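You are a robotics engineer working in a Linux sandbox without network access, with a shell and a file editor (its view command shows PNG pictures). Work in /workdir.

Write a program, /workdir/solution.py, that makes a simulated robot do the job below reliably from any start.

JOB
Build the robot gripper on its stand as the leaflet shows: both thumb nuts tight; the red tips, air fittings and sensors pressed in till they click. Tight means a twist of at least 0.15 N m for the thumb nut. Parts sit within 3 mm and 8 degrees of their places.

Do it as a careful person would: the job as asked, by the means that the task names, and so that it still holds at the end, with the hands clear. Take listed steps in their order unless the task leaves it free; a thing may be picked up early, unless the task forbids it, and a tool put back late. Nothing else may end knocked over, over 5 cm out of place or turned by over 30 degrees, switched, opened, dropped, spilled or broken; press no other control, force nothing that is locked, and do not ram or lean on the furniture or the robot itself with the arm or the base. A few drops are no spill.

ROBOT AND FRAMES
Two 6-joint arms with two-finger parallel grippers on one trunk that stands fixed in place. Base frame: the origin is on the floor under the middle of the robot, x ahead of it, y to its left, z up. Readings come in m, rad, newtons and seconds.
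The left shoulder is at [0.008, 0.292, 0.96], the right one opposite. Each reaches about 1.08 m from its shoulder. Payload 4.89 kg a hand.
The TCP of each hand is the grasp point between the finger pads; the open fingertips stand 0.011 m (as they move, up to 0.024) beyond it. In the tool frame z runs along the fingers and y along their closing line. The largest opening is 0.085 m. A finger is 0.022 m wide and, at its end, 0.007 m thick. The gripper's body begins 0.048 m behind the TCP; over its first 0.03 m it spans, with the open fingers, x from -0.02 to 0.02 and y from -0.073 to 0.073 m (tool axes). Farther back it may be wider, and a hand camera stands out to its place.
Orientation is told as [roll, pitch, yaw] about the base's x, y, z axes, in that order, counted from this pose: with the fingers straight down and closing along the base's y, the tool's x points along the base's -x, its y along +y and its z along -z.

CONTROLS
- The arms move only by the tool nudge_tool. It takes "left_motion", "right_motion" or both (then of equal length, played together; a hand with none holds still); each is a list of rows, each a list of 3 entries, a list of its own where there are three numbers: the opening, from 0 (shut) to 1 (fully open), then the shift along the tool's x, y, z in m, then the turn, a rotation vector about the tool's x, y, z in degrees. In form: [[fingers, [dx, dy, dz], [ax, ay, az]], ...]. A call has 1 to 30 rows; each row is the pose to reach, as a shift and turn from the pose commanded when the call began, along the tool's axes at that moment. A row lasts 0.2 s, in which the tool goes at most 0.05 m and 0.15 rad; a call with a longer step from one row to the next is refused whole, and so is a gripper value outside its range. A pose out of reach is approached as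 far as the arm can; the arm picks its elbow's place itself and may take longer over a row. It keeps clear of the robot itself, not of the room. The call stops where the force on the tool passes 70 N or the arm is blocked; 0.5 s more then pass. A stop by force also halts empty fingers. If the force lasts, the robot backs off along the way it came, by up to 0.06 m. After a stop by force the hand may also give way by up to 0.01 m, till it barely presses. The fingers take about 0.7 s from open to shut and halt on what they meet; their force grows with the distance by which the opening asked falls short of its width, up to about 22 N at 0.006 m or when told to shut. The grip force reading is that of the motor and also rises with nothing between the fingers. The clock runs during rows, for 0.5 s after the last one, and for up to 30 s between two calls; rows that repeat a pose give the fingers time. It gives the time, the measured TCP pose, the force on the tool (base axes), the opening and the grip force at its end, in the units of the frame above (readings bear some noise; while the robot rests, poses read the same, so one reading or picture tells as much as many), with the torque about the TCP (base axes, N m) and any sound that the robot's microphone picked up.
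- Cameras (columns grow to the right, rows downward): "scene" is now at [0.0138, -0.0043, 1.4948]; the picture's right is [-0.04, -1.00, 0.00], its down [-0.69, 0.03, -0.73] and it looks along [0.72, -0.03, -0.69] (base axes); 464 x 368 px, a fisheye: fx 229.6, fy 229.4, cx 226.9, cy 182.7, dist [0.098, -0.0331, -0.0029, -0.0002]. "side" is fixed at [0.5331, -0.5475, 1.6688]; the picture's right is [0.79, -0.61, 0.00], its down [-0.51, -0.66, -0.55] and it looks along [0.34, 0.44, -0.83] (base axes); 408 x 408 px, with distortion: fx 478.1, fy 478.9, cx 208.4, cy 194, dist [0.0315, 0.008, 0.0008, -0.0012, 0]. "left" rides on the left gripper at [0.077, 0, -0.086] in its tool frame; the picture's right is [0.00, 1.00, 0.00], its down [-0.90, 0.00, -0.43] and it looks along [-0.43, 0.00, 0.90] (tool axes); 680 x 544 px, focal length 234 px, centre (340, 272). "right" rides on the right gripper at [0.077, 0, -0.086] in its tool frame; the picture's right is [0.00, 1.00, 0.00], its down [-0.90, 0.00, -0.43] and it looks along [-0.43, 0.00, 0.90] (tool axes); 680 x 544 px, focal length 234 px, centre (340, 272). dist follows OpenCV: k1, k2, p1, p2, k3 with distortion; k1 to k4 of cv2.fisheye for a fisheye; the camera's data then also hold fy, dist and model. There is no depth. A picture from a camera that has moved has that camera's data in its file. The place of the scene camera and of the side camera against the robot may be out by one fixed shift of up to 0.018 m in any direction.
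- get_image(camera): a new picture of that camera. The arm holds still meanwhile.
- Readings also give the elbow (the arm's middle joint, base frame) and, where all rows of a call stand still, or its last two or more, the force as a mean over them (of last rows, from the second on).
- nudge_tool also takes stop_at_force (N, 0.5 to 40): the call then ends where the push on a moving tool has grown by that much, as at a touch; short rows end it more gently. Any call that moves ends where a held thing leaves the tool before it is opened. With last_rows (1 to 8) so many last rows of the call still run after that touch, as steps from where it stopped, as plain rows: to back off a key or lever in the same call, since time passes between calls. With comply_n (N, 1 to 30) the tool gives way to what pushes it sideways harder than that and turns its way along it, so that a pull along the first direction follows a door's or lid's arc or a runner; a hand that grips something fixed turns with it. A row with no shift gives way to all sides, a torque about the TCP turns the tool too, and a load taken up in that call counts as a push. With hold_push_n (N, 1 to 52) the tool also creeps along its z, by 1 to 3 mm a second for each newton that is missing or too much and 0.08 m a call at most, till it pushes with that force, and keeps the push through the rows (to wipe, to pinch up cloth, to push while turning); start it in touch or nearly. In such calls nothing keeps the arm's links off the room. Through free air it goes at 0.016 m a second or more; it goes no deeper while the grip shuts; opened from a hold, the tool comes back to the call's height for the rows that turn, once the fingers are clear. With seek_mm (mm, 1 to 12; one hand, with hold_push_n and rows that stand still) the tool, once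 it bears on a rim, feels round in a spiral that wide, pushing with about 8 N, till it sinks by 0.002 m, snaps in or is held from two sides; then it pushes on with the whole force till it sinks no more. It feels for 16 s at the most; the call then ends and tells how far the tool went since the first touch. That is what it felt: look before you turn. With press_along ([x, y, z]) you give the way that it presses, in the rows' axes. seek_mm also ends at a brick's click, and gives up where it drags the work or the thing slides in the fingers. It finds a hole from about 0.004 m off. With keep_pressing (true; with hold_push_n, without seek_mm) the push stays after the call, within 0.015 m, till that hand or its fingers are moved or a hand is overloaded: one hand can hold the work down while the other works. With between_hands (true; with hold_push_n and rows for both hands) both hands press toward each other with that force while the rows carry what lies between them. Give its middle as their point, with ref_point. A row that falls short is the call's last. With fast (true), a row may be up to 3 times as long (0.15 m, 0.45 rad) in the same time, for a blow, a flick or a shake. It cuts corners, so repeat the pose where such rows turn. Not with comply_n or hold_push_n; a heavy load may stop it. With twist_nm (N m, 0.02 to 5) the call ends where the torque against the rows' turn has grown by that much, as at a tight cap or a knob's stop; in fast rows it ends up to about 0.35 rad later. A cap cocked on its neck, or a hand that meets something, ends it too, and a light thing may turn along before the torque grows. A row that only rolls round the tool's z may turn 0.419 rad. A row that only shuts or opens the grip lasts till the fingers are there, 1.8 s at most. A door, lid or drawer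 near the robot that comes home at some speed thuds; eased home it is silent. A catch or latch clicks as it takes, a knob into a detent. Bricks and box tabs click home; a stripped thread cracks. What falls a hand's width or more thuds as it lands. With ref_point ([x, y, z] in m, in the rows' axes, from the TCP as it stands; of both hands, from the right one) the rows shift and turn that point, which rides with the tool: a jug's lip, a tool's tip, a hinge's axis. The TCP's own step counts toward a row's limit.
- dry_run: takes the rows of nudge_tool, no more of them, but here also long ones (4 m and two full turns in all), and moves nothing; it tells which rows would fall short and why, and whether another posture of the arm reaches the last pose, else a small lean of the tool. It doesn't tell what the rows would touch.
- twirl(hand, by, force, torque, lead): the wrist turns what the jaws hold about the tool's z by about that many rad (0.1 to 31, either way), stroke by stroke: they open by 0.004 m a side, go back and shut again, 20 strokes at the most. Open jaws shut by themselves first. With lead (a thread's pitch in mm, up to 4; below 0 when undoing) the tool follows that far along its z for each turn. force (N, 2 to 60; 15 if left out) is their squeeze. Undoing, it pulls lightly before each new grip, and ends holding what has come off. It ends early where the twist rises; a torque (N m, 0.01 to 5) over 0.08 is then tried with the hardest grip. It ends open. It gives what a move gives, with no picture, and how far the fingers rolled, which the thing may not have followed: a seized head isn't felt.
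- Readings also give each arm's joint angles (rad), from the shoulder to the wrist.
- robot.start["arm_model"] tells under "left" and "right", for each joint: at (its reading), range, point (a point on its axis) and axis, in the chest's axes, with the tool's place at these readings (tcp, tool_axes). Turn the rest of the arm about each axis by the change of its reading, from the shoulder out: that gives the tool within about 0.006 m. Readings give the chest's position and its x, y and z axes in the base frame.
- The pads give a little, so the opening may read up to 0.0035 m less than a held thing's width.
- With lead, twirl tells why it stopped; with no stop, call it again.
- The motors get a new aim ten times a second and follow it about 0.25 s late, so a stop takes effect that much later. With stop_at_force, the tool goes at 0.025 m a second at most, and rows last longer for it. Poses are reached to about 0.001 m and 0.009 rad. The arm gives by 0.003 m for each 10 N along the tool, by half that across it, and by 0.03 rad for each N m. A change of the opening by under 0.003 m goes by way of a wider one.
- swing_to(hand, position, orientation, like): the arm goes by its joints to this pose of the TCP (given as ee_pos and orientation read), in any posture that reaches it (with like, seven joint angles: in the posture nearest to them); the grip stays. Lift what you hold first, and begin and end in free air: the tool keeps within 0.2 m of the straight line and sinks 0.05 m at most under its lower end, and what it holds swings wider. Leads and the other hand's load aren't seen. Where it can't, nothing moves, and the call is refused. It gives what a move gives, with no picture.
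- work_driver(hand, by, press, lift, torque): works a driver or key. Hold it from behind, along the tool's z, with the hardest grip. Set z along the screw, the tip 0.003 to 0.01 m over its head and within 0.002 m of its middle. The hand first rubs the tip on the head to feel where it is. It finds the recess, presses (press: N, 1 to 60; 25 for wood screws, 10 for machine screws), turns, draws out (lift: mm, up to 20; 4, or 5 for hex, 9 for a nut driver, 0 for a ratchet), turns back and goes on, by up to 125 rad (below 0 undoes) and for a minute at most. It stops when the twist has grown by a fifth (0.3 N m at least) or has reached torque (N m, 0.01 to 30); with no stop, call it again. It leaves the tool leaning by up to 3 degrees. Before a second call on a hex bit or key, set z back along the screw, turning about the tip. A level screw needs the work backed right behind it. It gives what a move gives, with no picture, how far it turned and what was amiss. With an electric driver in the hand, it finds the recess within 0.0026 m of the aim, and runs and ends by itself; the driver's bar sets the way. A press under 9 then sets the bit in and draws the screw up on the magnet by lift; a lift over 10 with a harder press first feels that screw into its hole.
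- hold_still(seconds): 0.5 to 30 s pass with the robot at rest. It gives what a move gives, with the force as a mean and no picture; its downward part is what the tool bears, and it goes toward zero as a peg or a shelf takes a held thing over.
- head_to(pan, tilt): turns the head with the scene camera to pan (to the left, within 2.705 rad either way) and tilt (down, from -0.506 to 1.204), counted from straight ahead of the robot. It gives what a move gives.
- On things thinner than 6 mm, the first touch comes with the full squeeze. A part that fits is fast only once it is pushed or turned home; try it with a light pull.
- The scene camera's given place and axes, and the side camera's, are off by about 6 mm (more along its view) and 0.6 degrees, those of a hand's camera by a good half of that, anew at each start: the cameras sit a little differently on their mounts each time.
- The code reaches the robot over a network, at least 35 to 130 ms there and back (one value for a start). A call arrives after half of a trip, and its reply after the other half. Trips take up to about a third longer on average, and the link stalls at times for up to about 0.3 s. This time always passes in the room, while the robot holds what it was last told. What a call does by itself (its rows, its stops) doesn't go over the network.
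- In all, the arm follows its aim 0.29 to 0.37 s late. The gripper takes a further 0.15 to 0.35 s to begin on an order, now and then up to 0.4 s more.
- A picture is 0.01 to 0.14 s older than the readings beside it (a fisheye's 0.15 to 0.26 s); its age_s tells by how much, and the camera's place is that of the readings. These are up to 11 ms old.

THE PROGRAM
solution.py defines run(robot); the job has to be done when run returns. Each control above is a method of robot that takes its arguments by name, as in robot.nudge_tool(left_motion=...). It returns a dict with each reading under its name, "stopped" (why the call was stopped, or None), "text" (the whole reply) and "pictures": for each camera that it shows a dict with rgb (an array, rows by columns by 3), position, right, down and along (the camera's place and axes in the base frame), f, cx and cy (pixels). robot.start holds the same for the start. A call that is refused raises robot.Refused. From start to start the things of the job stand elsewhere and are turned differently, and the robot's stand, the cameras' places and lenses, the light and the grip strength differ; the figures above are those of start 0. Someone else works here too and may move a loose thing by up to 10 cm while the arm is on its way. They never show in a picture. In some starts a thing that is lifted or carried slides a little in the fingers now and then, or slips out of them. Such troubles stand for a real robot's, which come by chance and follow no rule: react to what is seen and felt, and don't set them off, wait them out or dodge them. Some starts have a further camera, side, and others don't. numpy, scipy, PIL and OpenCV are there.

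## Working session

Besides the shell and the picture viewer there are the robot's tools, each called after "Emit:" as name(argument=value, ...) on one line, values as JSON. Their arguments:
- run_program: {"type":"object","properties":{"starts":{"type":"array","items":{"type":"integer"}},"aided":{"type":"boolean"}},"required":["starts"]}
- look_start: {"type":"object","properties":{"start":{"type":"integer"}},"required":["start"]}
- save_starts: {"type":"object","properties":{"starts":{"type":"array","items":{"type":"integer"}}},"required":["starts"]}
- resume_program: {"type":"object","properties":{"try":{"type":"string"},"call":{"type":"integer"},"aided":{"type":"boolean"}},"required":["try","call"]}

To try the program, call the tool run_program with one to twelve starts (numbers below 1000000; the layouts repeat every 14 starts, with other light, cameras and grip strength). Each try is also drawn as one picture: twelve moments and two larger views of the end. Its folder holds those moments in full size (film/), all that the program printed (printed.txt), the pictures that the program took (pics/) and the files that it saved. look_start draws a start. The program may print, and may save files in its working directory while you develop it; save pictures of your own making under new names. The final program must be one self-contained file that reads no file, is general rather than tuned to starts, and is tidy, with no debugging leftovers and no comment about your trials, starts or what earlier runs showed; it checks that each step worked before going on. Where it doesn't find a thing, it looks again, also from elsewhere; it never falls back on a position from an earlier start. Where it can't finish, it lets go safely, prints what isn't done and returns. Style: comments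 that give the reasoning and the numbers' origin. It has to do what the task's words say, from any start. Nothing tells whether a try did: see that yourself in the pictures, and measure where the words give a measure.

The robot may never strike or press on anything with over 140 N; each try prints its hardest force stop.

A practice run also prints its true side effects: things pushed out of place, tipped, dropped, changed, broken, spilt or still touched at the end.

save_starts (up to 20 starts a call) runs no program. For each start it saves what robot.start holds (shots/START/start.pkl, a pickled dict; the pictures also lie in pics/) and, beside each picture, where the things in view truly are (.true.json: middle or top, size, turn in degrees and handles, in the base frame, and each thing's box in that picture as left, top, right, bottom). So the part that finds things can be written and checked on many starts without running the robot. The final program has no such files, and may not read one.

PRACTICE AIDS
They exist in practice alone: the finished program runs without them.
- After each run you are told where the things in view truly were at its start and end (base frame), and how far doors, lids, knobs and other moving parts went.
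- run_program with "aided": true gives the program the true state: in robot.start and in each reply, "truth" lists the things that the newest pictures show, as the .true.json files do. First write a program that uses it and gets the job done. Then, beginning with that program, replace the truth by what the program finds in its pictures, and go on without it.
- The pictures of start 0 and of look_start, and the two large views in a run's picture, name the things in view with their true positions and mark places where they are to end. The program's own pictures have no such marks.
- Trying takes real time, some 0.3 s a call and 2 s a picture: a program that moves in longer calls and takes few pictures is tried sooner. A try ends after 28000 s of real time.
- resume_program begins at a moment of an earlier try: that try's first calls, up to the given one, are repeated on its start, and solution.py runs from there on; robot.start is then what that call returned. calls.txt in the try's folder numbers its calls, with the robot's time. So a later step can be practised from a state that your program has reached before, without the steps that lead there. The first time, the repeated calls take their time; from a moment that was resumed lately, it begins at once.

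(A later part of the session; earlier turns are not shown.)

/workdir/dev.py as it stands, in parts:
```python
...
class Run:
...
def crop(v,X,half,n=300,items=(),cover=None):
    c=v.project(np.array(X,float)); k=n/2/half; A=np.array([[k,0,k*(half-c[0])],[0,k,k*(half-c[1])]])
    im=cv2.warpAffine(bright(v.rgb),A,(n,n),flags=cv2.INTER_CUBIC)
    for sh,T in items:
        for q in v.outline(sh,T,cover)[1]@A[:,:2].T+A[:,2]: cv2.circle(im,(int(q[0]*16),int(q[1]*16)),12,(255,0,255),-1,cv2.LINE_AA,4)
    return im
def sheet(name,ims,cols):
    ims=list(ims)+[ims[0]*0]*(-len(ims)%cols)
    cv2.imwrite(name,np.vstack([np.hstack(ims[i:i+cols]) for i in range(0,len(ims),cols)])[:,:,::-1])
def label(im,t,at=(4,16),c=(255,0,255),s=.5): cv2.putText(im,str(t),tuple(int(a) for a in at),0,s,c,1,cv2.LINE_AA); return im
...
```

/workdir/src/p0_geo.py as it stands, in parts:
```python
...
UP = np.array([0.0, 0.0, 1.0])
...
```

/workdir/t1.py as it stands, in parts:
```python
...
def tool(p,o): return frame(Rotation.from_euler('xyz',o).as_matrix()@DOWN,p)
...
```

Emit:
run_program(starts=[15,18,19,21,22,23,24,26,27])

```text
start 15: the program ran to its end; ended at 1332 s after 523 calls; force stops 0; side effects: none; picture: runs/020_start15/film.png
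truly, at the start (base frame, m): adapter plate middle [0.663, 0.104, 0.747], turned -103.0 degrees; gripper housing middle [0.866, 0.324, 0.758], turned -89.0 degrees; pinion middle [1.102, 0.39, 0.75], turned 127.0 degrees; cover plate middle [0.685, 0.25, 0.756], turned -103.0 degrees; short dowel middle [0.725, -0.153, 0.754], turned -160.0 degrees; toothed rack middle [0.747, 0.403, 0.757], turned -178.0 degrees; spacer collar middle [0.975, -0.176, 0.744], turned -108.0 degrees; gripper finger middle [0.68, 0.001, 0.77], turned 37.0 degrees; short dowel middle [0.816, 0.018, 0.754], turned 94.0 degrees; toothed rack middle [0.913, 0.449, 0.757], turned -17.0 degrees; spacer collar middle [0.736, -0.195, 0.744], turned -50.0 degrees; gripper finger middle [1.014, -0.24, 0.77], turned 101.0 degrees; thumb nut middle [0.921, 0.098, 0.749], turned -66.0 degrees; finger tip middle [0.777, 0.221, 0.751], turned -43.0 degrees; air fitting middle [0.804, -0.1, 0.759], turned 86.0 degrees; jaw sensor middle [0.801, -0.053, 0.764], turned 103.0 degrees
truly, at the end (base frame, m): adapter plate middle [0.855, 0.11, 0.777], turned 90.0 degrees; gripper housing middle [0.855, 0.11, 0.802], turned 90.0 degrees; pinion middle [0.855, 0.111, 0.812], turned 142.0 degrees; cover plate middle [0.855, 0.111, 0.818], turned 90.0 degrees; short dowel middle [0.855, 0.132, 0.768], turned 140.0 degrees; toothed rack middle [0.87, 0.109, 0.819], turned -90.0 degrees; spacer collar middle [0.856, 0.063, 0.826], turned -66.0 degrees; gripper finger middle [0.863, 0.09, 0.853], turned -90.0 degrees; short dowel middle [0.855, 0.088, 0.768], turned 4.0 degrees; toothed rack middle [0.84, 0.11, 0.819], turned 90.0 degrees; spacer collar middle [0.854, 0.157, 0.826], turned 9.0 degrees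; gripper finger middle [0.848, 0.129, 0.853], turned 90.0 degrees; thumb nut middle [0.855, 0.063, 0.84], turned -96.0 degrees; finger tip middle [0.852, 0.091, 0.877], turned -90.0 degrees; air fitting middle [0.841, 0.035, 0.807], turned -154.0 degrees; jaw sensor middle [0.869, 0.035, 0.808], turned 73.0 degrees
UNDONE [] calls 523

start 18: the program ran to its end; ended at 1202 s after 470 calls; force stops 0; side effects: none; picture: runs/020_start18/film.png
truly, at the start (base frame, m): adapter plate middle [0.841, 0.18, 0.747], turned 79.0 degrees; gripper housing middle [0.928, 0.311, 0.758], turned -169.0 degrees; pinion middle [0.798, 0.28, 0.75], turned -36.0 degrees; cover plate middle [0.732, 0.145, 0.756], turned -85.0 degrees; short dowel middle [0.738, -0.379, 0.754], turned -110.0 degrees; toothed rack middle [0.711, 0.243, 0.757], turned -173.0 degrees; spacer collar middle [0.7, 0.021, 0.744], turned 118.0 degrees; gripper finger middle [0.932, -0.038, 0.77], turned -42.0 degrees; short dowel middle [1.001, -0.233, 0.754], turned -6.0 degrees; toothed rack middle [0.744, 0.35, 0.757], turned -93.0 degrees; spacer collar middle [1.003, -0.276, 0.744], turned -161.0 degrees; gripper finger middle [0.721, -0.116, 0.77], turned -175.0 degrees; thumb nut middle [0.695, -0.193, 0.749], turned -3.0 degrees; finger tip middle [0.781, -0.001, 0.751], turned -17.0 degrees; air fitting middle [0.743, -0.297, 0.759], turned 28.0 degrees; jaw sensor middle [0.847, -0.157, 0.764], turned 158.0 degrees
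truly, at the end (base frame, m): adapter plate middle [0.856, 0.01, 0.777], turned -90.0 degrees; gripper housing middle [0.855, 0.01, 0.802], turned 90.0 degrees; pinion middle [0.855, 0.01, 0.812], turned -50.0 degrees; cover plate middle [0.855, 0.01, 0.818], turned -90.0 degrees; short dowel middle [0.855, 0.032, 0.768], turned -50.0 degrees; toothed rack middle [0.87, 0.009, 0.819], turned -90.0 degrees; spacer collar middle [0.855, -0.037, 0.826], turned 117.0 degrees; gripper finger middle [0.863, -0.009, 0.853], turned -90.0 degrees; short dowel middle [0.855, -0.012, 0.768], turned -36.0 degrees; toothed rack middle [0.84, 0.009, 0.819], turned 90.0 degrees; spacer collar middle [0.855, 0.057, 0.826], turned -130.0 degrees; gripper finger middle [0.847, 0.029, 0.853], turned 90.0 degrees; thumb nut middle [0.855, -0.037, 0.84], turned -16.0 degrees; finger tip middle [0.852, -0.009, 0.877], turned 91.0 degrees; air fitting middle [0.868, 0.085, 0.807], turned -18.0 degrees; jaw sensor middle [0.869, -0.065, 0.808], turned 83.0 degrees
UNDONE [] calls 470

start 19: the program ran to its end; ended at 4771 s after 1653 calls; force stops 0; side effects: none; picture: runs/020_start19/film.png
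truly, at the start (base frame, m): adapter plate middle [0.841, 0.261, 0.747], turned -93.0 degrees; gripper housing middle [0.924, 0.259, 0.758], turned -89.0 degrees; pinion middle [1.082, 0.297, 0.75], turned -50.0 degrees; cover plate middle [0.687, 0.199, 0.756], turned -114.0 degrees; short dowel middle [0.717, -0.105, 0.754], turned 10.0 degrees; toothed rack middle [0.833, 0.352, 0.757], turned -16.0 degrees; spacer collar middle [1.094, -0.225, 0.744], turned 162.0 degrees; gripper finger middle [0.762, -0.154, 0.77], turned -45.0 degrees; short dowel middle [0.75, -0.026, 0.754], turned -107.0 degrees; toothed rack middle [0.753, 0.392, 0.757], turned 173.0 degrees; spacer collar middle [0.711, 0.051, 0.744], turned 138.0 degrees; gripper finger middle [0.85, -0.115, 0.77], turned -112.0 degrees; thumb nut middle [0.682, -0.089, 0.749], turned 71.0 degrees; finger tip middle [0.69, -0.204, 0.751], turned 166.0 degrees; air fitting middle [0.813, -0.208, 0.759], turned 136.0 degrees; jaw sensor middle [0.701, -0.139, 0.764], turned 119.0 degrees
truly, at the end (base frame, m): adapter plate middle [0.855, 0.06, 0.777], turned 90.0 degrees; gripper housing middle [0.855, 0.06, 0.802], turned -90.0 degrees; pinion middle [0.855, 0.06, 0.812], turned -35.0 degrees; cover plate middle [0.855, 0.06, 0.818], turned 90.0 degrees; toothed rack middle [0.871, 0.061, 0.819], turned -90.0 degrees; spacer collar middle [0.854, 0.107, 0.826], turned -19.0 degrees; gripper finger middle [0.848, 0.081, 0.853], turned 91.0 degrees; short dowel middle [0.855, 0.038, 0.768], turned -167.0 degrees; toothed rack middle [0.84, 0.061, 0.819], turned 91.0 degrees; spacer collar middle [0.854, 0.013, 0.826], turned -173.0 degrees; gripper finger middle [0.717, 0.083, 0.77], turned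 1.0 degrees; thumb nut middle [0.855, 0.013, 0.84], turned 73.0 degrees; finger tip middle [0.717, 0.074, 0.795], turned -179.0 degrees; air fitting middle [0.813, -0.208, 0.759], turned 136.0 degrees; jaw sensor middle [0.701, -0.139, 0.764], turned 119.0 degrees; thumb nut middle [0.855, 0.107, 0.84], turned 112.0 degrees
UNDONE ['red tip'] calls 1653

start 21: the program ran to its end; ended at 1722 s after 703 calls; force stops 0; side effects: none; picture: runs/020_start21/film.png
truly, at the start (base frame, m): adapter plate middle [0.801, 0.272, 0.747], turned -120.0 degrees; gripper housing middle [0.919, 0.258, 0.758], turned -132.0 degrees; pinion middle [0.661, 0.377, 0.75], turned -15.0 degrees; cover plate middle [0.687, 0.304, 0.756], turned -136.0 degrees; short dowel middle [0.519, -0.013, 0.754], turned 54.0 degrees; toothed rack middle [0.747, 0.41, 0.757], turned 41.0 degrees; spacer collar middle [0.468, 0.088, 0.744], turned -16.0 degrees; gripper finger middle [0.578, -0.193, 0.77], turned -59.0 degrees; short dowel middle [0.589, -0.267, 0.754], turned -48.0 degrees; toothed rack middle [1.014, 0.235, 0.757], turned -161.0 degrees; spacer collar middle [0.814, 0.14, 0.744], turned -177.0 degrees; gripper finger middle [0.593, 0.259, 0.77], turned 23.0 degrees; thumb nut middle [0.539, 0.087, 0.749], turned -116.0 degrees; finger tip middle [0.457, -0.13, 0.751], turned 103.0 degrees; air fitting middle [0.623, 0.047, 0.759], turned -120.0 degrees; jaw sensor middle [0.486, -0.053, 0.764], turned -126.0 degrees
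truly, at the end (base frame, m): adapter plate middle [0.718, 0.145, 0.777], turned 45.0 degrees; gripper housing middle [0.717, 0.145, 0.802], turned -135.0 degrees; pinion middle [0.717, 0.144, 0.812], turned -38.0 degrees; cover plate middle [0.717, 0.145, 0.818], turned -135.0 degrees; short dowel middle [0.703, 0.13, 0.768], turned 69.0 degrees; toothed rack middle [0.73, 0.136, 0.819], turned -135.0 degrees; spacer collar middle [0.752, 0.178, 0.826], turned 20.0 degrees; gripper finger middle [0.725, 0.164, 0.853], turned 46.0 degrees; short dowel middle [0.733, 0.161, 0.768], turned -3.0 degrees; toothed rack middle [0.706, 0.155, 0.819], turned 45.0 degrees; spacer collar middle [0.684, 0.111, 0.826], turned 33.0 degrees; gripper finger middle [0.711, 0.127, 0.853], turned -135.0 degrees; thumb nut middle [0.684, 0.112, 0.84], turned -129.0 degrees; finger tip middle [0.733, 0.156, 0.877], turned -134.0 degrees; air fitting middle [0.654, 0.102, 0.807], turned 22.0 degrees; jaw sensor middle [0.76, 0.207, 0.808], turned -21.0 degrees
UNDONE [] calls 703

start 22: the program ran to its end; ended at 1414 s after 596 calls; force stops 0; side effects: none; picture: runs/020_start22/film.png
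truly, at the start (base frame, m): adapter plate middle [0.971, 0.53, 0.747], turned 16.0 degrees; gripper housing middle [0.87, 0.35, 0.758], turned -48.0 degrees; pinion middle [0.998, 0.406, 0.75], turned -140.0 degrees; cover plate middle [0.699, 0.296, 0.756], turned -122.0 degrees; short dowel middle [0.872, -0.058, 0.745], turned 94.0 degrees; toothed rack middle [0.789, 0.523, 0.757], turned -34.0 degrees; spacer collar middle [0.694, -0.117, 0.744], turned 86.0 degrees; gripper finger middle [1.032, -0.151, 0.77], turned 157.0 degrees; short dowel middle [0.859, 0.047, 0.754], turned 29.0 degrees; toothed rack middle [0.858, 0.508, 0.757], turned 62.0 degrees; spacer collar middle [0.704, 0.146, 0.744], turned 114.0 degrees; gripper finger middle [0.74, 0.067, 0.77], turned 178.0 degrees; thumb nut middle [0.804, -0.084, 0.749], turned 109.0 degrees; finger tip middle [0.807, 0.006, 0.751], turned 35.0 degrees; air fitting middle [0.998, -0.102, 0.759], turned -117.0 degrees; jaw sensor middle [0.918, 0.185, 0.764], turned 146.0 degrees
truly, at the end (base frame, m): adapter plate middle [0.855, 0.161, 0.777], turned -90.0 degrees; gripper housing middle [0.856, 0.16, 0.802], turned -90.0 degrees; pinion middle [0.856, 0.16, 0.812], turned 148.0 degrees; cover plate middle [0.855, 0.16, 0.818], turned 90.0 degrees; toothed rack middle [0.84, 0.158, 0.819], turned 90.0 degrees; spacer collar middle [0.855, 0.206, 0.826], turned 160.0 degrees; gripper finger middle [0.848, 0.177, 0.853], turned 90.0 degrees; short dowel middle [0.855, 0.138, 0.768], turned -31.0 degrees; toothed rack middle [0.871, 0.159, 0.819], turned -90.0 degrees; spacer collar middle [0.855, 0.113, 0.826], turned 144.0 degrees; gripper finger middle [0.863, 0.14, 0.853], turned -90.0 degrees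; thumb nut middle [0.855, 0.207, 0.84], turned 121.0 degrees; finger tip middle [0.853, 0.14, 0.877], turned -90.0 degrees; air fitting middle [0.87, 0.235, 0.807], turned -11.0 degrees; jaw sensor middle [0.869, 0.085, 0.808], turned 71.0 degrees; thumb nut middle [0.855, 0.113, 0.84], turned 15.0 degrees
UNDONE [] calls 596

start 23: the program ran to its end; ended at 371 s after 169 calls; force stops 0; side effects: none; picture: runs/020_start23/film.png
truly, at the start (base frame, m): adapter plate middle [0.882, 0.278, 0.747], turned 79.0 degrees; gripper housing middle [0.972, 0.302, 0.758], turned -89.0 degrees; pinion middle [0.835, 0.054, 0.75], turned -131.0 degrees; cover plate middle [0.789, 0.279, 0.756], turned -82.0 degrees; short dowel middle [0.833, 0.011, 0.754], turned 94.0 degrees; toothed rack middle [0.89, 0.443, 0.757], turned -20.0 degrees; spacer collar middle [0.759, 0.159, 0.744], turned -27.0 degrees; gripper finger middle [0.905, -0.142, 0.77], turned -25.0 degrees; short dowel middle [0.753, 0.08, 0.754], turned 77.0 degrees; toothed rack middle [0.7, 0.361, 0.757], turned 57.0 degrees; spacer collar middle [0.841, 0.129, 0.744], turned -76.0 degrees; gripper finger middle [0.692, 0.142, 0.77], turned 149.0 degrees; thumb nut middle [0.748, -0.058, 0.749], turned -49.0 degrees; finger tip middle [0.83, -0.029, 0.751], turned 59.0 degrees; air fitting middle [0.743, 0.031, 0.759], turned 160.0 degrees; jaw sensor middle [0.783, 0.037, 0.764], turned -132.0 degrees
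truly, at the end (base frame, m): adapter plate middle [0.905, 0.11, 0.777], turned -90.0 degrees; gripper housing middle [0.987, 0.131, 0.758], turned -90.0 degrees; pinion middle [0.835, 0.054, 0.75], turned -131.0 degrees; cover plate middle [0.789, 0.279, 0.756], turned -82.0 degrees; short dowel middle [0.905, 0.088, 0.768], turned 49.0 degrees; toothed rack middle [0.89, 0.443, 0.757], turned -20.0 degrees; spacer collar middle [0.759, 0.159, 0.744], turned -27.0 degrees; gripper finger middle [0.905, -0.142, 0.77], turned -25.0 degrees; short dowel middle [0.905, 0.132, 0.768], turned 20.0 degrees; toothed rack middle [0.7, 0.361, 0.757], turned 57.0 degrees; spacer collar middle [0.841, 0.129, 0.744], turned -76.0 degrees; gripper finger middle [0.692, 0.142, 0.77], turned 149.0 degrees; thumb nut middle [0.748, -0.058, 0.749], turned -49.0 degrees; finger tip middle [0.83, -0.029, 0.751], turned 59.0 degrees; air fitting middle [0.743, 0.031, 0.759], turned 160.0 degrees; jaw sensor middle [0.783, 0.037, 0.764], turned -132.0 degrees
EXC unt
    shown = np.mean([len(v.outline(kind.shape, thing.pose, cover)[0]) / len(kind.shape.edges(apply(inv(thing.pose), v.eye()))[0])
                     ~~~~~~~~~~~~~~~~~~~~~~~~~~~~~~~~~~~~~~~~~~~~~~~~~^~~~~~~~~~~~~~~~~~~~~~~~~~~~~~~~~~~~~~~~~~~~~~~~~~~~~~~~~~~
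ZeroDivisionError: division by zero

start 24: the program ran to its end; ended at 658 s after 307 calls; force stops 0; side effects: none; picture: runs/020_start24/film.png
truly, at the start (base frame, m): adapter plate middle [0.92, 0.399, 0.747], turned 72.0 degrees; gripper housing middle [0.989, 0.193, 0.758], turned -138.0 degrees; pinion middle [1.051, 0.096, 0.75], turned 173.0 degrees; cover plate middle [0.854, 0.234, 0.756], turned -136.0 degrees; short dowel middle [0.647, -0.308, 0.754], turned 161.0 degrees; toothed rack middle [0.956, 0.284, 0.757], turned -131.0 degrees; spacer collar middle [0.904, 0.105, 0.744], turned 82.0 degrees; gripper finger middle [0.671, 0.261, 0.77], turned -52.0 degrees; short dowel middle [0.674, -0.272, 0.754], turned 71.0 degrees; toothed rack middle [1.074, 0.323, 0.757], turned 144.0 degrees; spacer collar middle [0.644, 0.016, 0.744], turned -95.0 degrees; gripper finger middle [0.731, 0.151, 0.77], turned -54.0 degrees; thumb nut middle [0.597, -0.13, 0.749], turned 118.0 degrees; finger tip middle [0.603, 0.183, 0.751], turned -149.0 degrees; air fitting middle [0.595, -0.036, 0.759], turned 170.0 degrees; jaw sensor middle [0.471, -0.077, 0.764], turned -58.0 degrees
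truly, at the end (base frame, m): adapter plate middle [0.789, 0.074, 0.777], turned 45.0 degrees; gripper housing middle [0.789, 0.075, 0.802], turned -135.0 degrees; pinion middle [1.051, 0.096, 0.75], turned 173.0 degrees; cover plate middle [0.854, 0.234, 0.756], turned -136.0 degrees; short dowel middle [0.804, 0.09, 0.768], turned -169.0 degrees; toothed rack middle [0.956, 0.284, 0.757], turned -131.0 degrees; spacer collar middle [0.904, 0.105, 0.744], turned 82.0 degrees; gripper finger middle [0.671, 0.261, 0.77], turned -52.0 degrees; short dowel middle [0.773, 0.059, 0.768], turned 118.0 degrees; toothed rack middle [1.074, 0.323, 0.757], turned 144.0 degrees; spacer collar middle [0.644, 0.016, 0.744], turned -95.0 degrees; gripper finger middle [0.731, 0.151, 0.77], turned -54.0 degrees; thumb nut middle [0.597, -0.13, 0.749], turned 118.0 degrees; finger tip middle [0.603, 0.183, 0.751], turned -149.0 degrees; air fitting middle [0.595, -0.036, 0.759], turned 170.0 degrees; jaw sensor middle [0.471, -0.077, 0.764], turned -58.0 degrees
UNDONE ['pinion'] calls 307

start 26: the program ran to its end; ended at 1442 s after 565 calls; force stops 0; side effects: none; picture: runs/020_start26/film.png
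truly, at the start (base frame, m): adapter plate middle [0.847, 0.206, 0.747], turned -96.0 degrees; gripper housing middle [0.785, 0.32, 0.758], turned -1.0 degrees; pinion middle [0.94, 0.433, 0.75], turned 109.0 degrees; cover plate middle [0.696, 0.117, 0.756], turned -105.0 degrees; short dowel middle [0.871, -0.173, 0.754], turned -60.0 degrees; toothed rack middle [0.743, 0.417, 0.757], turned 11.0 degrees; spacer collar middle [1.023, -0.295, 0.744], turned -44.0 degrees; gripper finger middle [0.828, -0.166, 0.77], turned -18.0 degrees; short dowel middle [0.858, -0.038, 0.754], turned 72.0 degrees; toothed rack middle [0.872, 0.43, 0.757], turned -137.0 degrees; spacer collar middle [0.792, 0.005, 0.744], turned 44.0 degrees; gripper finger middle [0.942, 0.109, 0.77], turned -157.0 degrees; thumb nut middle [0.678, -0.195, 0.749], turned 110.0 degrees; finger tip middle [0.635, -0.146, 0.751], turned -62.0 degrees; air fitting middle [0.67, -0.074, 0.759], turned -151.0 degrees; jaw sensor middle [0.641, -0.255, 0.764], turned 133.0 degrees
truly, at the end (base frame, m): adapter plate middle [0.855, 0.06, 0.777], turned -90.0 degrees; gripper housing middle [0.855, 0.061, 0.802], turned -90.0 degrees; pinion middle [0.855, 0.06, 0.812], turned 79.0 degrees; cover plate middle [0.855, 0.06, 0.818], turned 90.0 degrees; short dowel middle [0.855, 0.082, 0.768], turned -30.0 degrees; toothed rack middle [0.84, 0.06, 0.819], turned 90.0 degrees; spacer collar middle [0.855, 0.107, 0.826], turned -15.0 degrees; gripper finger middle [0.847, 0.079, 0.853], turned 90.0 degrees; short dowel middle [0.855, 0.038, 0.768], turned 73.0 degrees; toothed rack middle [0.871, 0.06, 0.819], turned -90.0 degrees; spacer collar middle [0.855, 0.013, 0.826], turned 43.0 degrees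; gripper finger middle [0.863, 0.041, 0.853], turned -90.0 degrees; thumb nut middle [0.855, 0.107, 0.84], turned 106.0 degrees; finger tip middle [0.858, 0.08, 0.877], turned -90.0 degrees; air fitting middle [0.841, -0.014, 0.807], turned -86.0 degrees; jaw sensor middle [0.841, 0.136, 0.808], turned 117.0 degrees
UNDONE [] calls 565

start 27: the program ran to its end; ended at 1659 s after 665 calls; force stops 0; side effects: none; picture: runs/020_start27/film.png
truly, at the start (base frame, m): adapter plate middle [0.798, 0.264, 0.747], turned -24.0 degrees; gripper housing middle [0.923, 0.245, 0.758], turned -88.0 degrees; pinion middle [1.096, 0.277, 0.75], turned -22.0 degrees; cover plate middle [0.733, 0.121, 0.756], turned -90.0 degrees; short dowel middle [0.78, 0.014, 0.754], turned -149.0 degrees; toothed rack middle [0.816, 0.37, 0.757], turned 156.0 degrees; spacer collar middle [0.857, -0.096, 0.744], turned -136.0 degrees; gripper finger middle [0.845, -0.167, 0.77], turned -160.0 degrees; short dowel middle [0.906, -0.086, 0.754], turned -172.0 degrees; toothed rack middle [1.034, 0.3, 0.757], turned -172.0 degrees; spacer collar middle [1.04, -0.308, 0.744], turned 10.0 degrees; gripper finger middle [0.644, -0.139, 0.77], turned -176.0 degrees; thumb nut middle [0.677, 0.076, 0.749], turned -77.0 degrees; finger tip middle [0.662, -0.043, 0.751], turned 67.0 degrees; air fitting middle [0.903, 0.101, 0.759], turned -30.0 degrees; jaw sensor middle [1.032, -0.353, 0.764], turned -124.0 degrees
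truly, at the end (base frame, m): adapter plate middle [0.856, 0.01, 0.777], turned -90.0 degrees; gripper housing middle [0.855, 0.01, 0.802], turned -91.0 degrees; pinion middle [0.855, 0.01, 0.812], turned 5.0 degrees; cover plate middle [0.856, 0.01, 0.818], turned -90.0 degrees; short dowel middle [0.855, -0.012, 0.768], turned -75.0 degrees; toothed rack middle [0.84, 0.011, 0.819], turned 90.0 degrees; spacer collar middle [0.855, -0.037, 0.826], turned 148.0 degrees; gripper finger middle [0.862, -0.009, 0.853], turned -90.0 degrees; short dowel middle [0.855, 0.032, 0.768], turned -142.0 degrees; toothed rack middle [0.87, 0.01, 0.819], turned -90.0 degrees; gripper finger middle [0.847, 0.03, 0.853], turned 90.0 degrees; thumb nut middle [0.855, 0.057, 0.84], turned -89.0 degrees; finger tip middle [0.858, 0.03, 0.877], turned 90.0 degrees; air fitting middle [0.84, -0.065, 0.807], turned -138.0 degrees; jaw sensor middle [0.842, 0.085, 0.808], turned -165.0 degrees; thumb nut middle [0.855, -0.037, 0.84], turned 29.0 degrees
UNDONE [] calls 665
```

```bash
cd /workdir; sort -k2 -n /tmp/mem.log | tail -2; for s in 15 18 21 22 26 27; do echo "--- $s"; grep -E "TROUBLE|found|rummage|NO CARRY|relook|missing|static|in place|Stopped" runs/020_start$s/notes.txt | cut -c1-200; done
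```

```text
00:28:18 2560 3.94
00:29:18 2652 2.71
--- 15
[52] missing [] cpu 58.33
[91] TROUBLE the adapter plate is no longer where it was [661.8 103.5 817.8]
[104] found [('adapter plate', array([726., 103., 747.]), array([0., 0., 1.]), np.float64(0.8))]
[310] static [ 0.14 -0.02  0.23]
[346] static [-0.19  0.    0.19]
--- 18
[53] missing [] cpu 60.16
[259] static [-0.08  0.    0.22]
[298] static [-0.2   0.05  0.23]
--- 21
[54] missing [] cpu 78.47
[267] TROUBLE the thumb nut slipped out of the fingers [684.1 113.1 896.6]
[281] found [('thumb nut', array([747.,  24., 750.]), array([0.97, 0.26, 0.  ]), np.float64(0.69))]
[312] static [ 0.   -0.02  0.17]
[348] relook [('thumb nut', array([565.,   2., 750.]), array([0.97, 0.26, 0.  ]), 0.65)]
[358] TROUBLE the thumb nut slipped out of the fingers [561.1 -13.3 816.3]
[368] found [('thumb nut', array([596., 123., 748.]), array([-0.,  0., -1.]), np.float64(0.71))]
[395] relook [('thumb nut', array([558.,  80., 750.]), array([0.97, 0.26, 0.  ]), 0.49)]
[405] TROUBLE the thumb nut slipped out of the fingers [534.6  83.1 794.7]
[418] found [('thumb nut', array([544.,  84., 750.]), array([0.97, 0.26, 0.  ]), np.float64(0.72))]
[446] relook [('thumb nut', array([552.,  88., 749.]), array([0., 0., 1.]), 0.82)]
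[473] static [-0.01  0.    0.21]
[579] TROUBLE the air fitting is no longer where it was [620.5  46.6 842. ]
[593] found [('air fitting', array([596.,  93., 746.]), array([0.97, 0.26, 0.01]), np.float64(0.59))]
[622] relook [('air fitting', array([569.,  72., 759.]), array([0., 0., 1.]), 0.72)]
--- 22
[52] missing [] cpu 120.24
[82] TROUBLE the fingers didn't get the dowel [859.6 -59.1 768.4]
[91] found [('dowel', array([851.,  -8., 745.]), array([0.97, 0.26, 0.  ]), np.float64(0.59))]
[279] TROUBLE the collar slipped out of the fingers [766.4  28.2 851.1]
[294] found [('collar', array([727., -53., 744.]), array([0., 0., 1.]), np.float64(0.75))]
[343] static [ 0.01 -0.03  0.26]
[384] static [-0.09 -0.01  0.25]
--- 26
[52] missing [] cpu 57.37
[64] TROUBLE the dowel slipped out of the fingers [857.7 -39.2 814.6]
[79] found [('dowel', array([852., -50., 745.]), array([0.97, 0.26, 0.  ]), np.float64(0.58))]
[90] TROUBLE the fingers didn't get the dowel [839.5 -58.3 768.5]
[105] found [('dowel', array([800., -85., 745.]), array([0.97, 0.26, 0.  ]), np.float64(0.7))]
[249] TROUBLE the cover plate slipped out of the fingers [842.4  63.1 903.1]
[264] found [('cover plate', array([638.,  46., 744.]), array([0., 0., 1.]), np.float64(0.83))]
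[345] static [-0.04  0.04  0.24]
[382] static [-0.09  0.04  0.25]
--- 27
[52] missing [] cpu 139.62
[219] TROUBLE the cover plate slipped out of the fingers [838.6  26.4 882.5]
[234] found [('cover plate', array([770.,  36., 744.]), array([-0.,  0., -1.]), np.float64(0.46))]
[256] relook [('thumb nut', array([679., 233., 749.]), array([0., 0., 1.]), 0.68)]
[256] NO CARRY [(array([770.05,  35.58, 743.6 ]), array([-0.,  0., -1.]))]
[269] NO CARRY [(array([769.57,  35.94, 743.6 ]), array([-0.,  0., -1.]))]
[313] rummage 1.52 0.78 [770.53  36.03 749.71] [ 0.01  0.16 -0.99]
[335] relook [('cover plate', array([819., 272., 744.]), array([-0.,  0., -1.]), 0.7)]
[359] relook [('cover plate', array([784., 274., 744.]), array([0., 0., 1.]), 0.69)]
[454] static [ 0.   -0.04  0.24]
[492] static [0.  0.  0.2]
```

```bash
cd /workdir && for s in 23 24; do echo "--- $s"; tail -42 runs/020_start$s/notes.txt | cut -c1-220; done
```

```text
--- 23
    ~~~~~~~~~~~^^^^^^^^^^^^^^^^^^^^^^^^^^^^^^^^^^^^^^^^^^^^^^^^^^^^^^^^^^^^^^^^
  File "solution.py", line 1256, in travel
    hand.follow(self.route(hand, goal))
    ~~~~~~~~~~~^^^^^^^^^^^^^^^^^^^^^^^^
  File "solution.py", line 1102, in follow
    stopped = self.play(part)
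  File "solution.py", line 1090, in play
    raise Trouble(f"the {name} slipped out of the fingers")
<run_path>.Trouble: the housing slipped out of the fingers

During handling of the above exception, another exception occurred:

Traceback (most recent call last):
  File "solution.py", line 2143, in run
    _run(Counted(robot))
    ~~~~^^^^^^^^^^^^^^^^
  File "solution.py", line 2059, in run
    worker.mount(step)
    ~~~~~~~~~~~~^^^^^^
  File "solution.py", line 2125, in _logged_mount
    _mount(self, step)
    ~~~~~~^^^^^^^^^^^^
  File "solution.py", line 2027, in mount
    self.attempt(carry, step)
    ~~~~~~~~~~~~^^^^^^^^^^^^^
  File "solution.py", line 2003, in attempt
    self.recover(carry, step)
    ~~~~~~~~~~~~^^^^^^^^^^^^^
  File "solution.py", line 1968, in recover
    cell.search(thing.kind, views)
    ~~~~~~~~~~~^^^^^^^^^^^^^^^^^^^
  File "solution.py", line 1450, in search
    self.rummage(kind, views)
    ~~~~~~~~~~~~^^^^^^^^^^^^^
  File "solution.py", line 1422, in rummage
    found += hunt(kind, near, [fields[view] for view in near], ground, spots, cover)
             ~~~~^^^^^^^^^^^^^^^^^^^^^^^^^^^^^^^^^^^^^^^^^^^^^^^^^^^^^^^^^^^^^^^^^^^
  File "solution.py", line 843, in hunt
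    shown = np.mean([len(v.outline(kind.shape, thing.pose, cover)[0]) / len(kind.shape.edges(apply(inv(thing.pose), v.eye()))[0])
                     ~~~~~~~~~~~~~~~~~~~~~~~~~~~~~~~~~~~~~~~~~~~~~~~~~^~~~~~~~~~~~~~~~~~~~~~~~~~~~~~~~~~~~~~~~~~~~~~~~~~~~~~~~~~~
ZeroDivisionError: division by zero

--- 24
[94] #### step 2 t 209.8 cpu 144.31
[94] == adapter plate left True 0.04 (0.0, 0.0, 0.0) 2.0
[97] hover 30 0.82 [0.13 0.02 0.  ] 0.03
[102] shut 56.2 [-1.4 -0.2 -1.7] [-0.3  0.  -0.5 -0.1  0.2  0. ] [0.1 0.8 0.6] 23.0
[105] hold 31 0.75 [0.28 0.39 0.29] 0.07 56.2
[109] near [ 0.8 -0.9 77.4 -0.1  0.1 -0.2]
[110] enter False [ 0.4 -0.8 69.6 -0.1  0.1 -0.2] [-0.9  0.4 -2. ]
[111] push 8 False  [ 0.4 -0.7 -0.1  0.1  0.1 -0.2] [-0.2  0.1  4.7] 
[115] after 32 0.8 [ 0.08 -0.47  0.21] [ 0.11  0.39 -0.14]
[115] #### step 3 t 248.3 cpu 145.8
[115] == housing left True 1.35 (0.0, -0.39, 0.0) 6.08
[117] hover 33 0.67 [ 0.11 -0.15  0.  ] 0.01
[124] shut 56.2 [ 0.6 -1.3  1.7] [ 0.3 -0.3  0.9  0.   0.1 -0.2] [-1.8  0.4  0.3] 23.5
[127] hold 34 0.64 [-0.21 -0.15  0.38] -0.01 56.2
[129] near [-0.8  0.  62.4  0.2 -0.  -0.1]
[130] enter False [ 1.  -0.1 55.7  0.1  0.1 -0.1] [-1.5  0.4 -5.8]
[131] push 8 False  [ 1.2  0.1 43.6  0.2 -0.  -0.1] [0.2 0.2 2.8] 
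[132] push 10 True stopped in row 19: it sank a [ 1.  -0.1 -0.1  0.5 -0.5  0.4] [ 0.6 -0.7 -4.5] the left tool went since the first touch: [-0.0005, -0.0004, -0.0437]
[136] after 35 0.71 [ 0.31 -0.37  0.48] [ 0.12 -0.11  0.41]
[136] #### step 4 t 284.8 cpu 147.81
[136] NO CARRY [(array([1051.19,   96.52,  747.99]), array([0., 0., 1.]))]
[144] NO CARRY [(array([1051.69,   96.35,  747.99]), array([0., 0., 1.]))]
[153] NO CARRY [(array([1051.61,   96.32,  747.99]), array([0., 0., 1.]))]
[162] NO CARRY [(array([1051.66,   96.23,  747.99]), array([0., 0., 1.]))]
[171] NO CARRY [(array([1051.74,   96.17,  747.99]), array([0., 0., 1.]))]
[180] NO CARRY [(array([1051.78,   96.11,  747.99]), array([0., 0., 1.]))]
[189] NO CARRY [(array([1051.83,   96.15,  747.99]), array([0., 0., 1.]))]
[198] NO CARRY [(array([1051.54,   96.36,  747.99]), array([0., 0., 1.]))]
[207] NO CARRY [(array([1051.51,   96.25,  747.99]), array([0., 0., 1.]))]
[216] NO CARRY [(array([1051.65,   96.22,  747.99]), array([0., 0., 1.]))]
[225] NO CARRY [(array([1051.66,   96.15,  747.99]), array([0., 0., 1.]))]
[234] NO CARRY [(array([1051.67,   96.19,  747.99]), array([0., 0., 1.]))]
[243] NO CARRY [(array([1051.79,   96.19,  747.99]), array([0., 0., 1.]))]
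[252] NO CARRY [(array([1052.02,   96.15,  747.99]), array([0., 0., 1.]))]
[261] NO CARRY [(array([1051.86,   96.28,  747.99]), array([0., 0., 1.]))]
[270] NO CARRY [(array([1051.79,   96.16,  747.99]), array([0., 0., 1.]))]
[279] NO CARRY [(array([1051.58,   96.17,  747.99]), array([0., 0., 1.]))]
[288] NO CARRY [(array([1051.69,   96.37,  747.99]), array([0., 0., 1.]))]
[297] NO CARRY [(array([1051.91,   96.18,  747.99]), array([0., 0., 1.]))]
[306] NO CARRY [(array([1051.57,   96.08,  747.99]), array([0., 0., 1.]))]
Stopped: the pinion could not be mounted
Not mounted: pinion, rack, rack, cover plate, collar, collar, thumb nut, thumb nut, finger, finger, red tip, red tip, air fitting, air fitting, sensor, sensor
```

```bash
cd /workdir && for d in runs/020_*; do echo $d $(stat -c %y $d/log.pkl | cut -c12-19) $(ls $d/pics/*.png | wc -l); done; grep -n "step 12" runs/020_start19/notes.txt; awk '/#### step 12/,0' runs/020_start19/notes.txt | cut -c1-210 | head -120
```

```text
runs/020_start15 00:51:09 99
runs/020_start18 00:48:31 90
runs/020_start19 02:28:32 543
runs/020_start21 01:01:20 150
runs/020_start22 00:53:51 106
runs/020_start23 00:29:20 58
runs/020_start24 00:38:13 116
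runs/020_start26 00:52:50 115
runs/020_start27 01:00:59 145
147:[410] #### step 12 t 1105.3 cpu 143.55
[410] #### step 12 t 1105.3 cpu 143.55
[410] == finger right True 0.75 (0.0, 0.26, 0.0, 1.0) 24.24
[413] hover 78 0.71 [0.57 1.25 0.  ] 0.02
[418] shut 16.0 [-0.8 -1.5  0.9] [ 0.3 -0.5  0.2  0.1  0.1  0.2] [0.7 0.1 0.3] 33.4
[421] hold 79 0.57 [ 0.05 -0.18  1.17] 0.0 16.0
[421] base 0.74 [0.42 0.07 0.19] [-0.02 -0.09  0.04] [ 0.3 -0.6  0.2 -0.1 -0.  -0.2]
[423] near [-0.3  0.1 15.9 -0.  -0.1 -0. ]
[424] enter False [-0.  -0.8  8.2  0.1 -0.1 -0. ] [-1.   0.2 -1.1]
[425] push 8 False  [ 0.3 -0.9 -0.1  0.2 -0.3 -0. ] [-1.9  0.5  7.5] 
[429] after 80 0.8 [0.13 0.29 0.56] [ 2.28 -0.42  0.47]
[429] #### step 13 t 1145.3 cpu 152.8
[429] == finger left True 0.13 (0.0, -0.05, 0.0) 24.04
[432] hover 81 0.76 [-0.17 -0.57  0.  ] 0.73
[437] shut 15.9 [ 0.2 -0.9 -0.6] [ 0.2  0.3 -0.5  0.1  0.1  0.4] [-0.5  0.4  0.5] 30.4
[441] hold 82 0.61 [0.19 0.22 0.17] 0.0 15.9
[441] base 0.61 [ 1.97 -0.08  0.03] [ 0.06  0.03 -0.01] [ 0.7  2.6  0.1 -0.1  0.1  0.2]
[442] near [ 0.2  0.6 16.4  0.2 -0.  -0. ]
[443] enter True [-0.2  0.5 13.5  0.2  0.  -0. ] [ 0.2 -0.2  1. ]
[444] push 8 True stopped in row 9: it sank an [-1.2 -1.1  0.4  0.1  0.4 -0. ] [ 0.2 -0.5  2.4] the left tool went since the first touch: [-0.0007, -0.0014, -0.0131]
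[448] after 83 0.74 [-0.56  1.4   0.24] [3.13 0.72 0.06]
[448] #### step 14 t 1188.3 cpu 157.59
[448] == red tip left True 0.22 (0.0, 0.0, 0.0) 3.0
[451] hover 84 0.85 [ 0.24 -0.31  0.  ] 0.35
[457] shut 23.2 [ 0.9  1.1 -0.3] [-0.1 -0.1 -0.2 -0.1  0.2 -0.2] [-0.3 -0.2  0.4] 31.9
[460] hold 85 0.83 [-0.2   0.12  1.5 ] -0.0 23.2
[460] base 0.78 [0.6  0.23 0.75] [ 0.85 -0.81  0.93] [ 0.5 -0.7  1.3 -1.3 -3.1  1.4]
[461] near [-1.  -0.1 19.   0.2  0.1 -0.2]
[462] enter True [-1.  -0.1 14.7  0.2  0.1 -0.2] [-0.6  0.1  1.2]
[463] push 8 True  [-0.2 -2.1 14.8  0.2 -0.2 -0.7] [0.1 1.3 6.3] the left tool went since the first touch: [0.0009, -0.0022, 0.0003]
[464] push 10 True  [ 0.3 -4.6 14.8  0.3  0.1 -0.6] [0.8 2.  8.6] the left tool went since the first touch: [0.0006, -0.0024, 0.0001]
[466] hold 86 0.83 [-0.23  0.16  1.51] 0.0 22.6
[466] base 0.76 [-0.14  0.04 -0.11] [0.05 0.14 0.09] [ 0.5 -0.6  1.2 -1.1 -3.2  1.5]
[468] near [-0.6  0.5 19.   0.1  0.1 -0.2]
[469] enter True [-1.3 -0.1 14.7  0.2  0.1 -0.2] [ 1.4  0.  -0.2]
[470] push 8 True  [-0.  -2.4 14.7  0.1 -0.1 -0.6] [-0.2  1.7  7.3] the left tool went since the first touch: [0.0004, -0.0019, 0.0003]
[471] push 10 True  [ 1.4 -1.3 14.9 -0.3  0.2  0.4] [-2.7 -1.2  8.3] the left tool went since the first touch: [0.002, 0.0012, 0.0]
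[473] hold 87 0.83 [-0.21  0.12  1.46] 0.0 22.6
[473] base 0.79 [-0.74 -0.12 -0.98] [-0.35  1.52 -0.36] [ 0.5  0.1  0.2  0.4 -2.8  1.2]
[474] near [-0.8 -0.2 18.9 -0.  -0.1  0.2]
[475] enter True [-0.9 -0.2 15.8 -0.  -0.1  0.2] [ 0.4 -0.2  1.3]
[476] push 8 True  [ 1.3 -0.9 15.6 -0.  -0.1 -1. ] [-2.8  1.1  7.8] the left tool went since the first touch: [0.0022, -0.0007, 0.0002]
[477] push 10 True  [ 3.3 -1.5 15.6  0.1 -0.1 -0.7] [-2.8  1.7  7.6] the left tool went since the first touch: [0.0018, -0.0006, 0.0001]
[478] TROUBLE the red tip would not go into its place [852.2  39.  920.2]
[480] hold 88 0.84 [-0.22 -0.28  1.42] 0.0 22.6
[482] set [-0.7  0.6 -0.2  0.3  0.2 -0. ]
[492] relook [('red tip', array([612.,  89., 750.]), array([0., 0., 1.]), 0.51)]
[492] == red tip left True 0.32 (0.0, 0.0, 0.0) 3.0
[495] hover 93 0.89 [-0.37  0.29  0.  ] 3.36
[502] shut 23.4 [-0.4 -0.5 -1.6] [ 0.1 -0.3 -0.1  0.1 -0.1  0.3] [-0.1 -0.8 -0.8] 32.2
[507] hold 94 0.83 [-0.2  -0.    0.83] 0.0 23.4
[507] base 0.79 [ 0.01 -0.07 -0.58] [-0.04 -0.13 -0.04] [ 0.4  0.1 -0.4  0.3 -2.8  1.1]
[508] near [-1.5 -0.3 19.5 -0.1  0.  -0. ]
[509] enter True [-0.7 -0.1 17.3 -0.1  0.  -0. ] [-0.4  0.1  1.6]
[510] push 8 True  [ 0.2  0.9 17.2 -0.2  0.  -0. ] [-2.6 -0.8  8.6] the left tool went since the first touch: [0.0012, 0.0011, -0.0001]
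[511] push 10 True  [ 2.5  0.2 17.3 -0.  -0.1 -0.8] [-1.2  0.7  8.3] the left tool went since the first touch: [0.0018, -0.0008, 0.0002]
[513] hold 95 0.85 [-0.15 -0.02  0.84] 0.0 22.7
[513] base 0.79 [-0.37 -0.05 -1.11] [-0.06  0.15 -0.14] [ 0.4  0.5 -1.5  0.4 -2.7  1. ]
[514] near [-0.6 -0.5 18.5 -0.2 -0.2  0.3]
[515] enter True [-0.7 -0.5 18.4 -0.2 -0.2  0.3] [ 0.  -1.5  1.7]
[516] push 8 True  [ 1.  -0.7 18.4 -0.1  0.1 -1. ] [-1.7  0.6  6.6] the left tool went since the first touch: [0.0023, -0.0006, 0.0002]
[517] push 10 True  [ 3.4 -1.5 18.6 -0.   0.2 -0.9] [-3.   1.3  9.2] the left tool went since the first touch: [0.0021, -0.0006, 0.0]
[519] hold 96 0.84 [-0.18 -0.02  0.84] 0.0 22.7
[519] base 0.75 [-0.49  0.   -1.04] [-0.19  0.77 -0.23] [ 0.5  1.  -2.5  1.2 -2.5  0.8]
[522] near [-1.5  0.2 19.4  0.1  0.   0.3]
[523] enter True [-1.2 -0.3 19.5  0.1  0.   0.3] [0.4 0.7 1. ]
[524] push 8 True  [ 1.  -1.4 19.6 -0.1  0.  -1.1] [-3.3  1.   9.8] the left tool went since the first touch: [0.002, -0.0008, 0.0001]
[525] push 10 True  [ 2.6 -1.9 19.4 -0.1  0.2 -0.7] [-1.2  1.   7.8] the left tool went since the first touch: [0.0017, -0.0006, 0.0001]
[526] TROUBLE the red tip would not go into its place [852.   39.2 919.7]
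[530] hold 97 0.83 [-0.03  0.38  0.65] 0.0 22.7
[532] set [-0.1 -0.2  1.   0.3  0.2 -0.2]
[544] relook [('red tip', array([607.,  83., 750.]), array([-0.,  0., -1.]), 0.65)]
[544] == red tip left True 0.25 (0.0, 0.0, 0.0) 3.0
[546] hover 102 0.9 [ 0.07 -0.7   0.  ] 1.72
[553] shut 23.1 [ 0.1 -0.5 -0.7] [ 0.1 -0.1 -0.  -0.2 -0.2  0.1] [ 0.2 -0.3 -0.7] 33.6
[557] hold 103 0.8 [-0.17  0.24  0.28] 0.0 23.1
[557] base 0.81 [ 0.25 -0.02 -0.38] [ 0.04 -0.78 -0.14] [ 0.5  0.8 -2.9  0.4 -2.6  0.6]
[558] near [-0.6 -0.1 19.7 -0.1  0.1  0.2]
[559] enter True [-0.   0.3 17.8 -0.1  0.1  0.2] [ 0.4 -0.6  0.9]
[560] push 8 True stopped in row 10: it sank a [ 0.3  0.4  3.  -0.1  0.1  0.2] [ 0.  -0.5  0. ] the left tool went since the first touch: [0.0003, 0.0004, -0.0008] | heard: snap
[564] after 104 0.82 [-0.25 -0.32  1.42] [0.12 0.32 0.13]
[569] press 2.97 [-2.  -0.3 34.1] 
[570] TROUBLE the red tip doesn't sit in its place [852.1  41.2 949.4]
[585] in place? 0.62 [ 0.1  0.9  2.2 -0.7 -0.6 -0.7]
[588] after 111 0.83 [-0.7  -0.59  1.09] [ 0.32 -0.41  0.6 ]
[593] press 2.78 [-3.6  0.7 33.5] 
[594] TROUBLE the red tip doesn't sit in its place
[609] in place? 0.53 [-0.   1.4  2.   0.3 -0.3 -0.8]
[612] after 118 0.82 [-0.71 -0.34  1.05] [-0.05 -0.18  0.11]
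[617] press 2.68 [-3.   1.2 33.1] 
[618] TROUBLE the red tip doesn't sit in its place
[633] in place? 0.61 [ 0.   1.1  2.3 -0.2 -0.1 -1.1]
[633] found [('red tip', array([853.,  41., 876.]), array([-0.02,  0.05,  1.  ]), np.float64(0.9))]
[633] == red tip left False 0.15 (0.0, 0.0, 0.0) 2.3
[635] hover 125 0.9 [ 0.07 -0.7   0.  ] 1.72
[640] shut 23.5 [-0.3 -0.9 -1. ] [-0.1  0.2  0.3 -0.1  0.1 -0.2] [0.3 0.1 0.2] 35.6
[642] TROUBLE the left arm fell short of its aim [743.3  42.7 809. ]
[644] hold 126 0.49 [-0.12  0.05 -0.77] 0.0 22.9
[645] set [ 3.1 -1.2 29.8 -0.3 -1.5  0.3]
[723] relook [('red tip', array([607.,  83., 750.]), array([-0.,  0., -1.]), 0.56)]
[723] == red tip left False 1.49 (0.0, 2.36, 0.0) 2.31
[725] hover 161 0.71 [ 4.56 -3.24  0.  ] 0.17
[730] shut 22.8 [ 1.3  1.1 -0. ] [ 0.4 -0.1 -0.   0.1 -0.2 -0.1] [ 0.6  0.6 -0.3] 33.9
[734] hold 162 0.61 [ 0.12  0.12 -2.67] 0.0 22.8
[736] set [-0.1 -0.1 -3.4 -0.2 -0.2 -0. ]
[812] relook [('red tip', array([679.,  83., 748.]), array([1., 0., 0.]), 0.7)]
[812] == red tip right False 1.39 (0.0, 0.92, 0.0) 2.71
[815] hover 197 0.81 [0.81 0.39 0.  ] 0.89
[820] shut 23.4 [ 0.5  0.4 -1.8] [ 0.3  0.1 -0.7  0.  -0.1 -0. ] [-0.5 -0.1 -0.1] 33.3
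[824] hold 198 0.64 [ 0.06 -0.16 -0.45] -0.0 23.4
[825] set [ 1.1 -0.6 28.3  0.1 -0.2 -0. ]
[906] relook [('red tip', array([699.,  92., 751.]), array([0., 1., 0.]), 0.71)]
[906] == red tip left False 1.76 (1.0, -0.92, 0.0) 3.14
[908] hover 233 0.63 [1.31 0.51 0.  ] 2.97
[912] shut 17.2 [ 0.3  0.5 -0.1] [ 0.3  0.5  0.2  0.  -0.1 -0.1] [0.6 0.7 0.2] 33.3
[916] hold 234 0.8 [-0.22 -0.21 -1.14] -0.0 17.2
[918] set [ 0.2  0.8  1.6 -0.2 -0.1  0.2]
[994] relook [('red tip', array([679.,  83., 750.]), array([0., 0., 1.]), 0.82)]
[994] == red tip left True 0.28 (0.0, 0.0, 0.0) 3.0
[997] hover 269 0.92 [ 0.16 -0.    0.  ] 0.72
[1002] shut 22.7 [ 0.7 -0.3 -0.5] [ 0.6 -0.2 -0.5 -0.1  0.1  0.1] [0.1 0.5 1.1] 32.0
```

```bash
cd /workdir && awk '/#### step 12/{exit}1' runs/020_start19/notes.txt | grep -E "TROUBLE|found|rummage|NO CARRY|relook|missing|static|in place|Stopped|== red" | cut -c1-200; cat t35.py; ls runs | grep start5; ls runs/020_start19 runs/020_start19/film
```

```text
[53] missing [] cpu 79.25
[53] == red tip left False 0.25 (0.0, 0.26, 0.0) 7.2
[63] TROUBLE the red tip slipped out of the fingers [729.5   2.  820.5]
[77] found [('red tip', array([612.,  88., 750.]), array([0., 0., 1.]), np.float64(0.68))]
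[286] TROUBLE the fingers didn't get the collar [ 717.3 -275.4  768.3]
[296] found [('collar', array([ 762., -241.,  744.]), array([0., 0., 1.]), np.float64(0.77))]
[343] static [-0.03  0.03  0.24]
[400] static [ 0.05 -0.02  0.21]
from dev import *
r=Run('018_start1')
print([ (np.round(T[2,:3],2)) for T in NUT.rests])
ims=[]
for n in (61,68,75,76,77,78,79,80,81,82,103,111):
    v=r[n]; X=v.tool[:3,3]+v.tool[:3,2]*(0.015 if n in (76,78,80,82) else 0.0)-UP*(0 if n in (76,78,80,82) else 0.065)
    ims.append(label(crop(v,X,50,300),f"{n} {np.round(v.tool[2,2],2)}"))
    print(n,v.tool[:3,3]*1e3,yaw_and_lean(v.tool))
sheet('v/a.png',ims,4)
010_start5
016_start5
runs/020_start19:
calls.txt
film
film.png
log.pkl
notes.txt
pics
printed.txt
solution.py

runs/020_start19/film:
00_0s.png
01_94s.png
02_186s.png
03_374s.png
04_813s.png
05_1180s.png
06_1655s.png
07_2040s.png
08_2837s.png
09_3875s.png
10_4299s.png
11_4771s.png
```

```bash
cd /workdir && cat > t41.py <<'EOF'
from dev import *
r=Run('020_start19')
ims=[]
for ns,X in (([84,93],None),([102],None),(range(89,93),(.612,.089,.752)),(range(98,102),(.607,.083,.752)),([85],None)):
  for n in ns:
    v=r[n]; P=X if X else v.tool[:3,3]-UP*(0.055 if n!=85 else 0)
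    ims.append(label(crop(v,P,40 if n!=85 else 60,300),f"{n}"))
sheet('v/a.png',ims,4)
EOF
python3 t41.py
```

```text
(no output)
```

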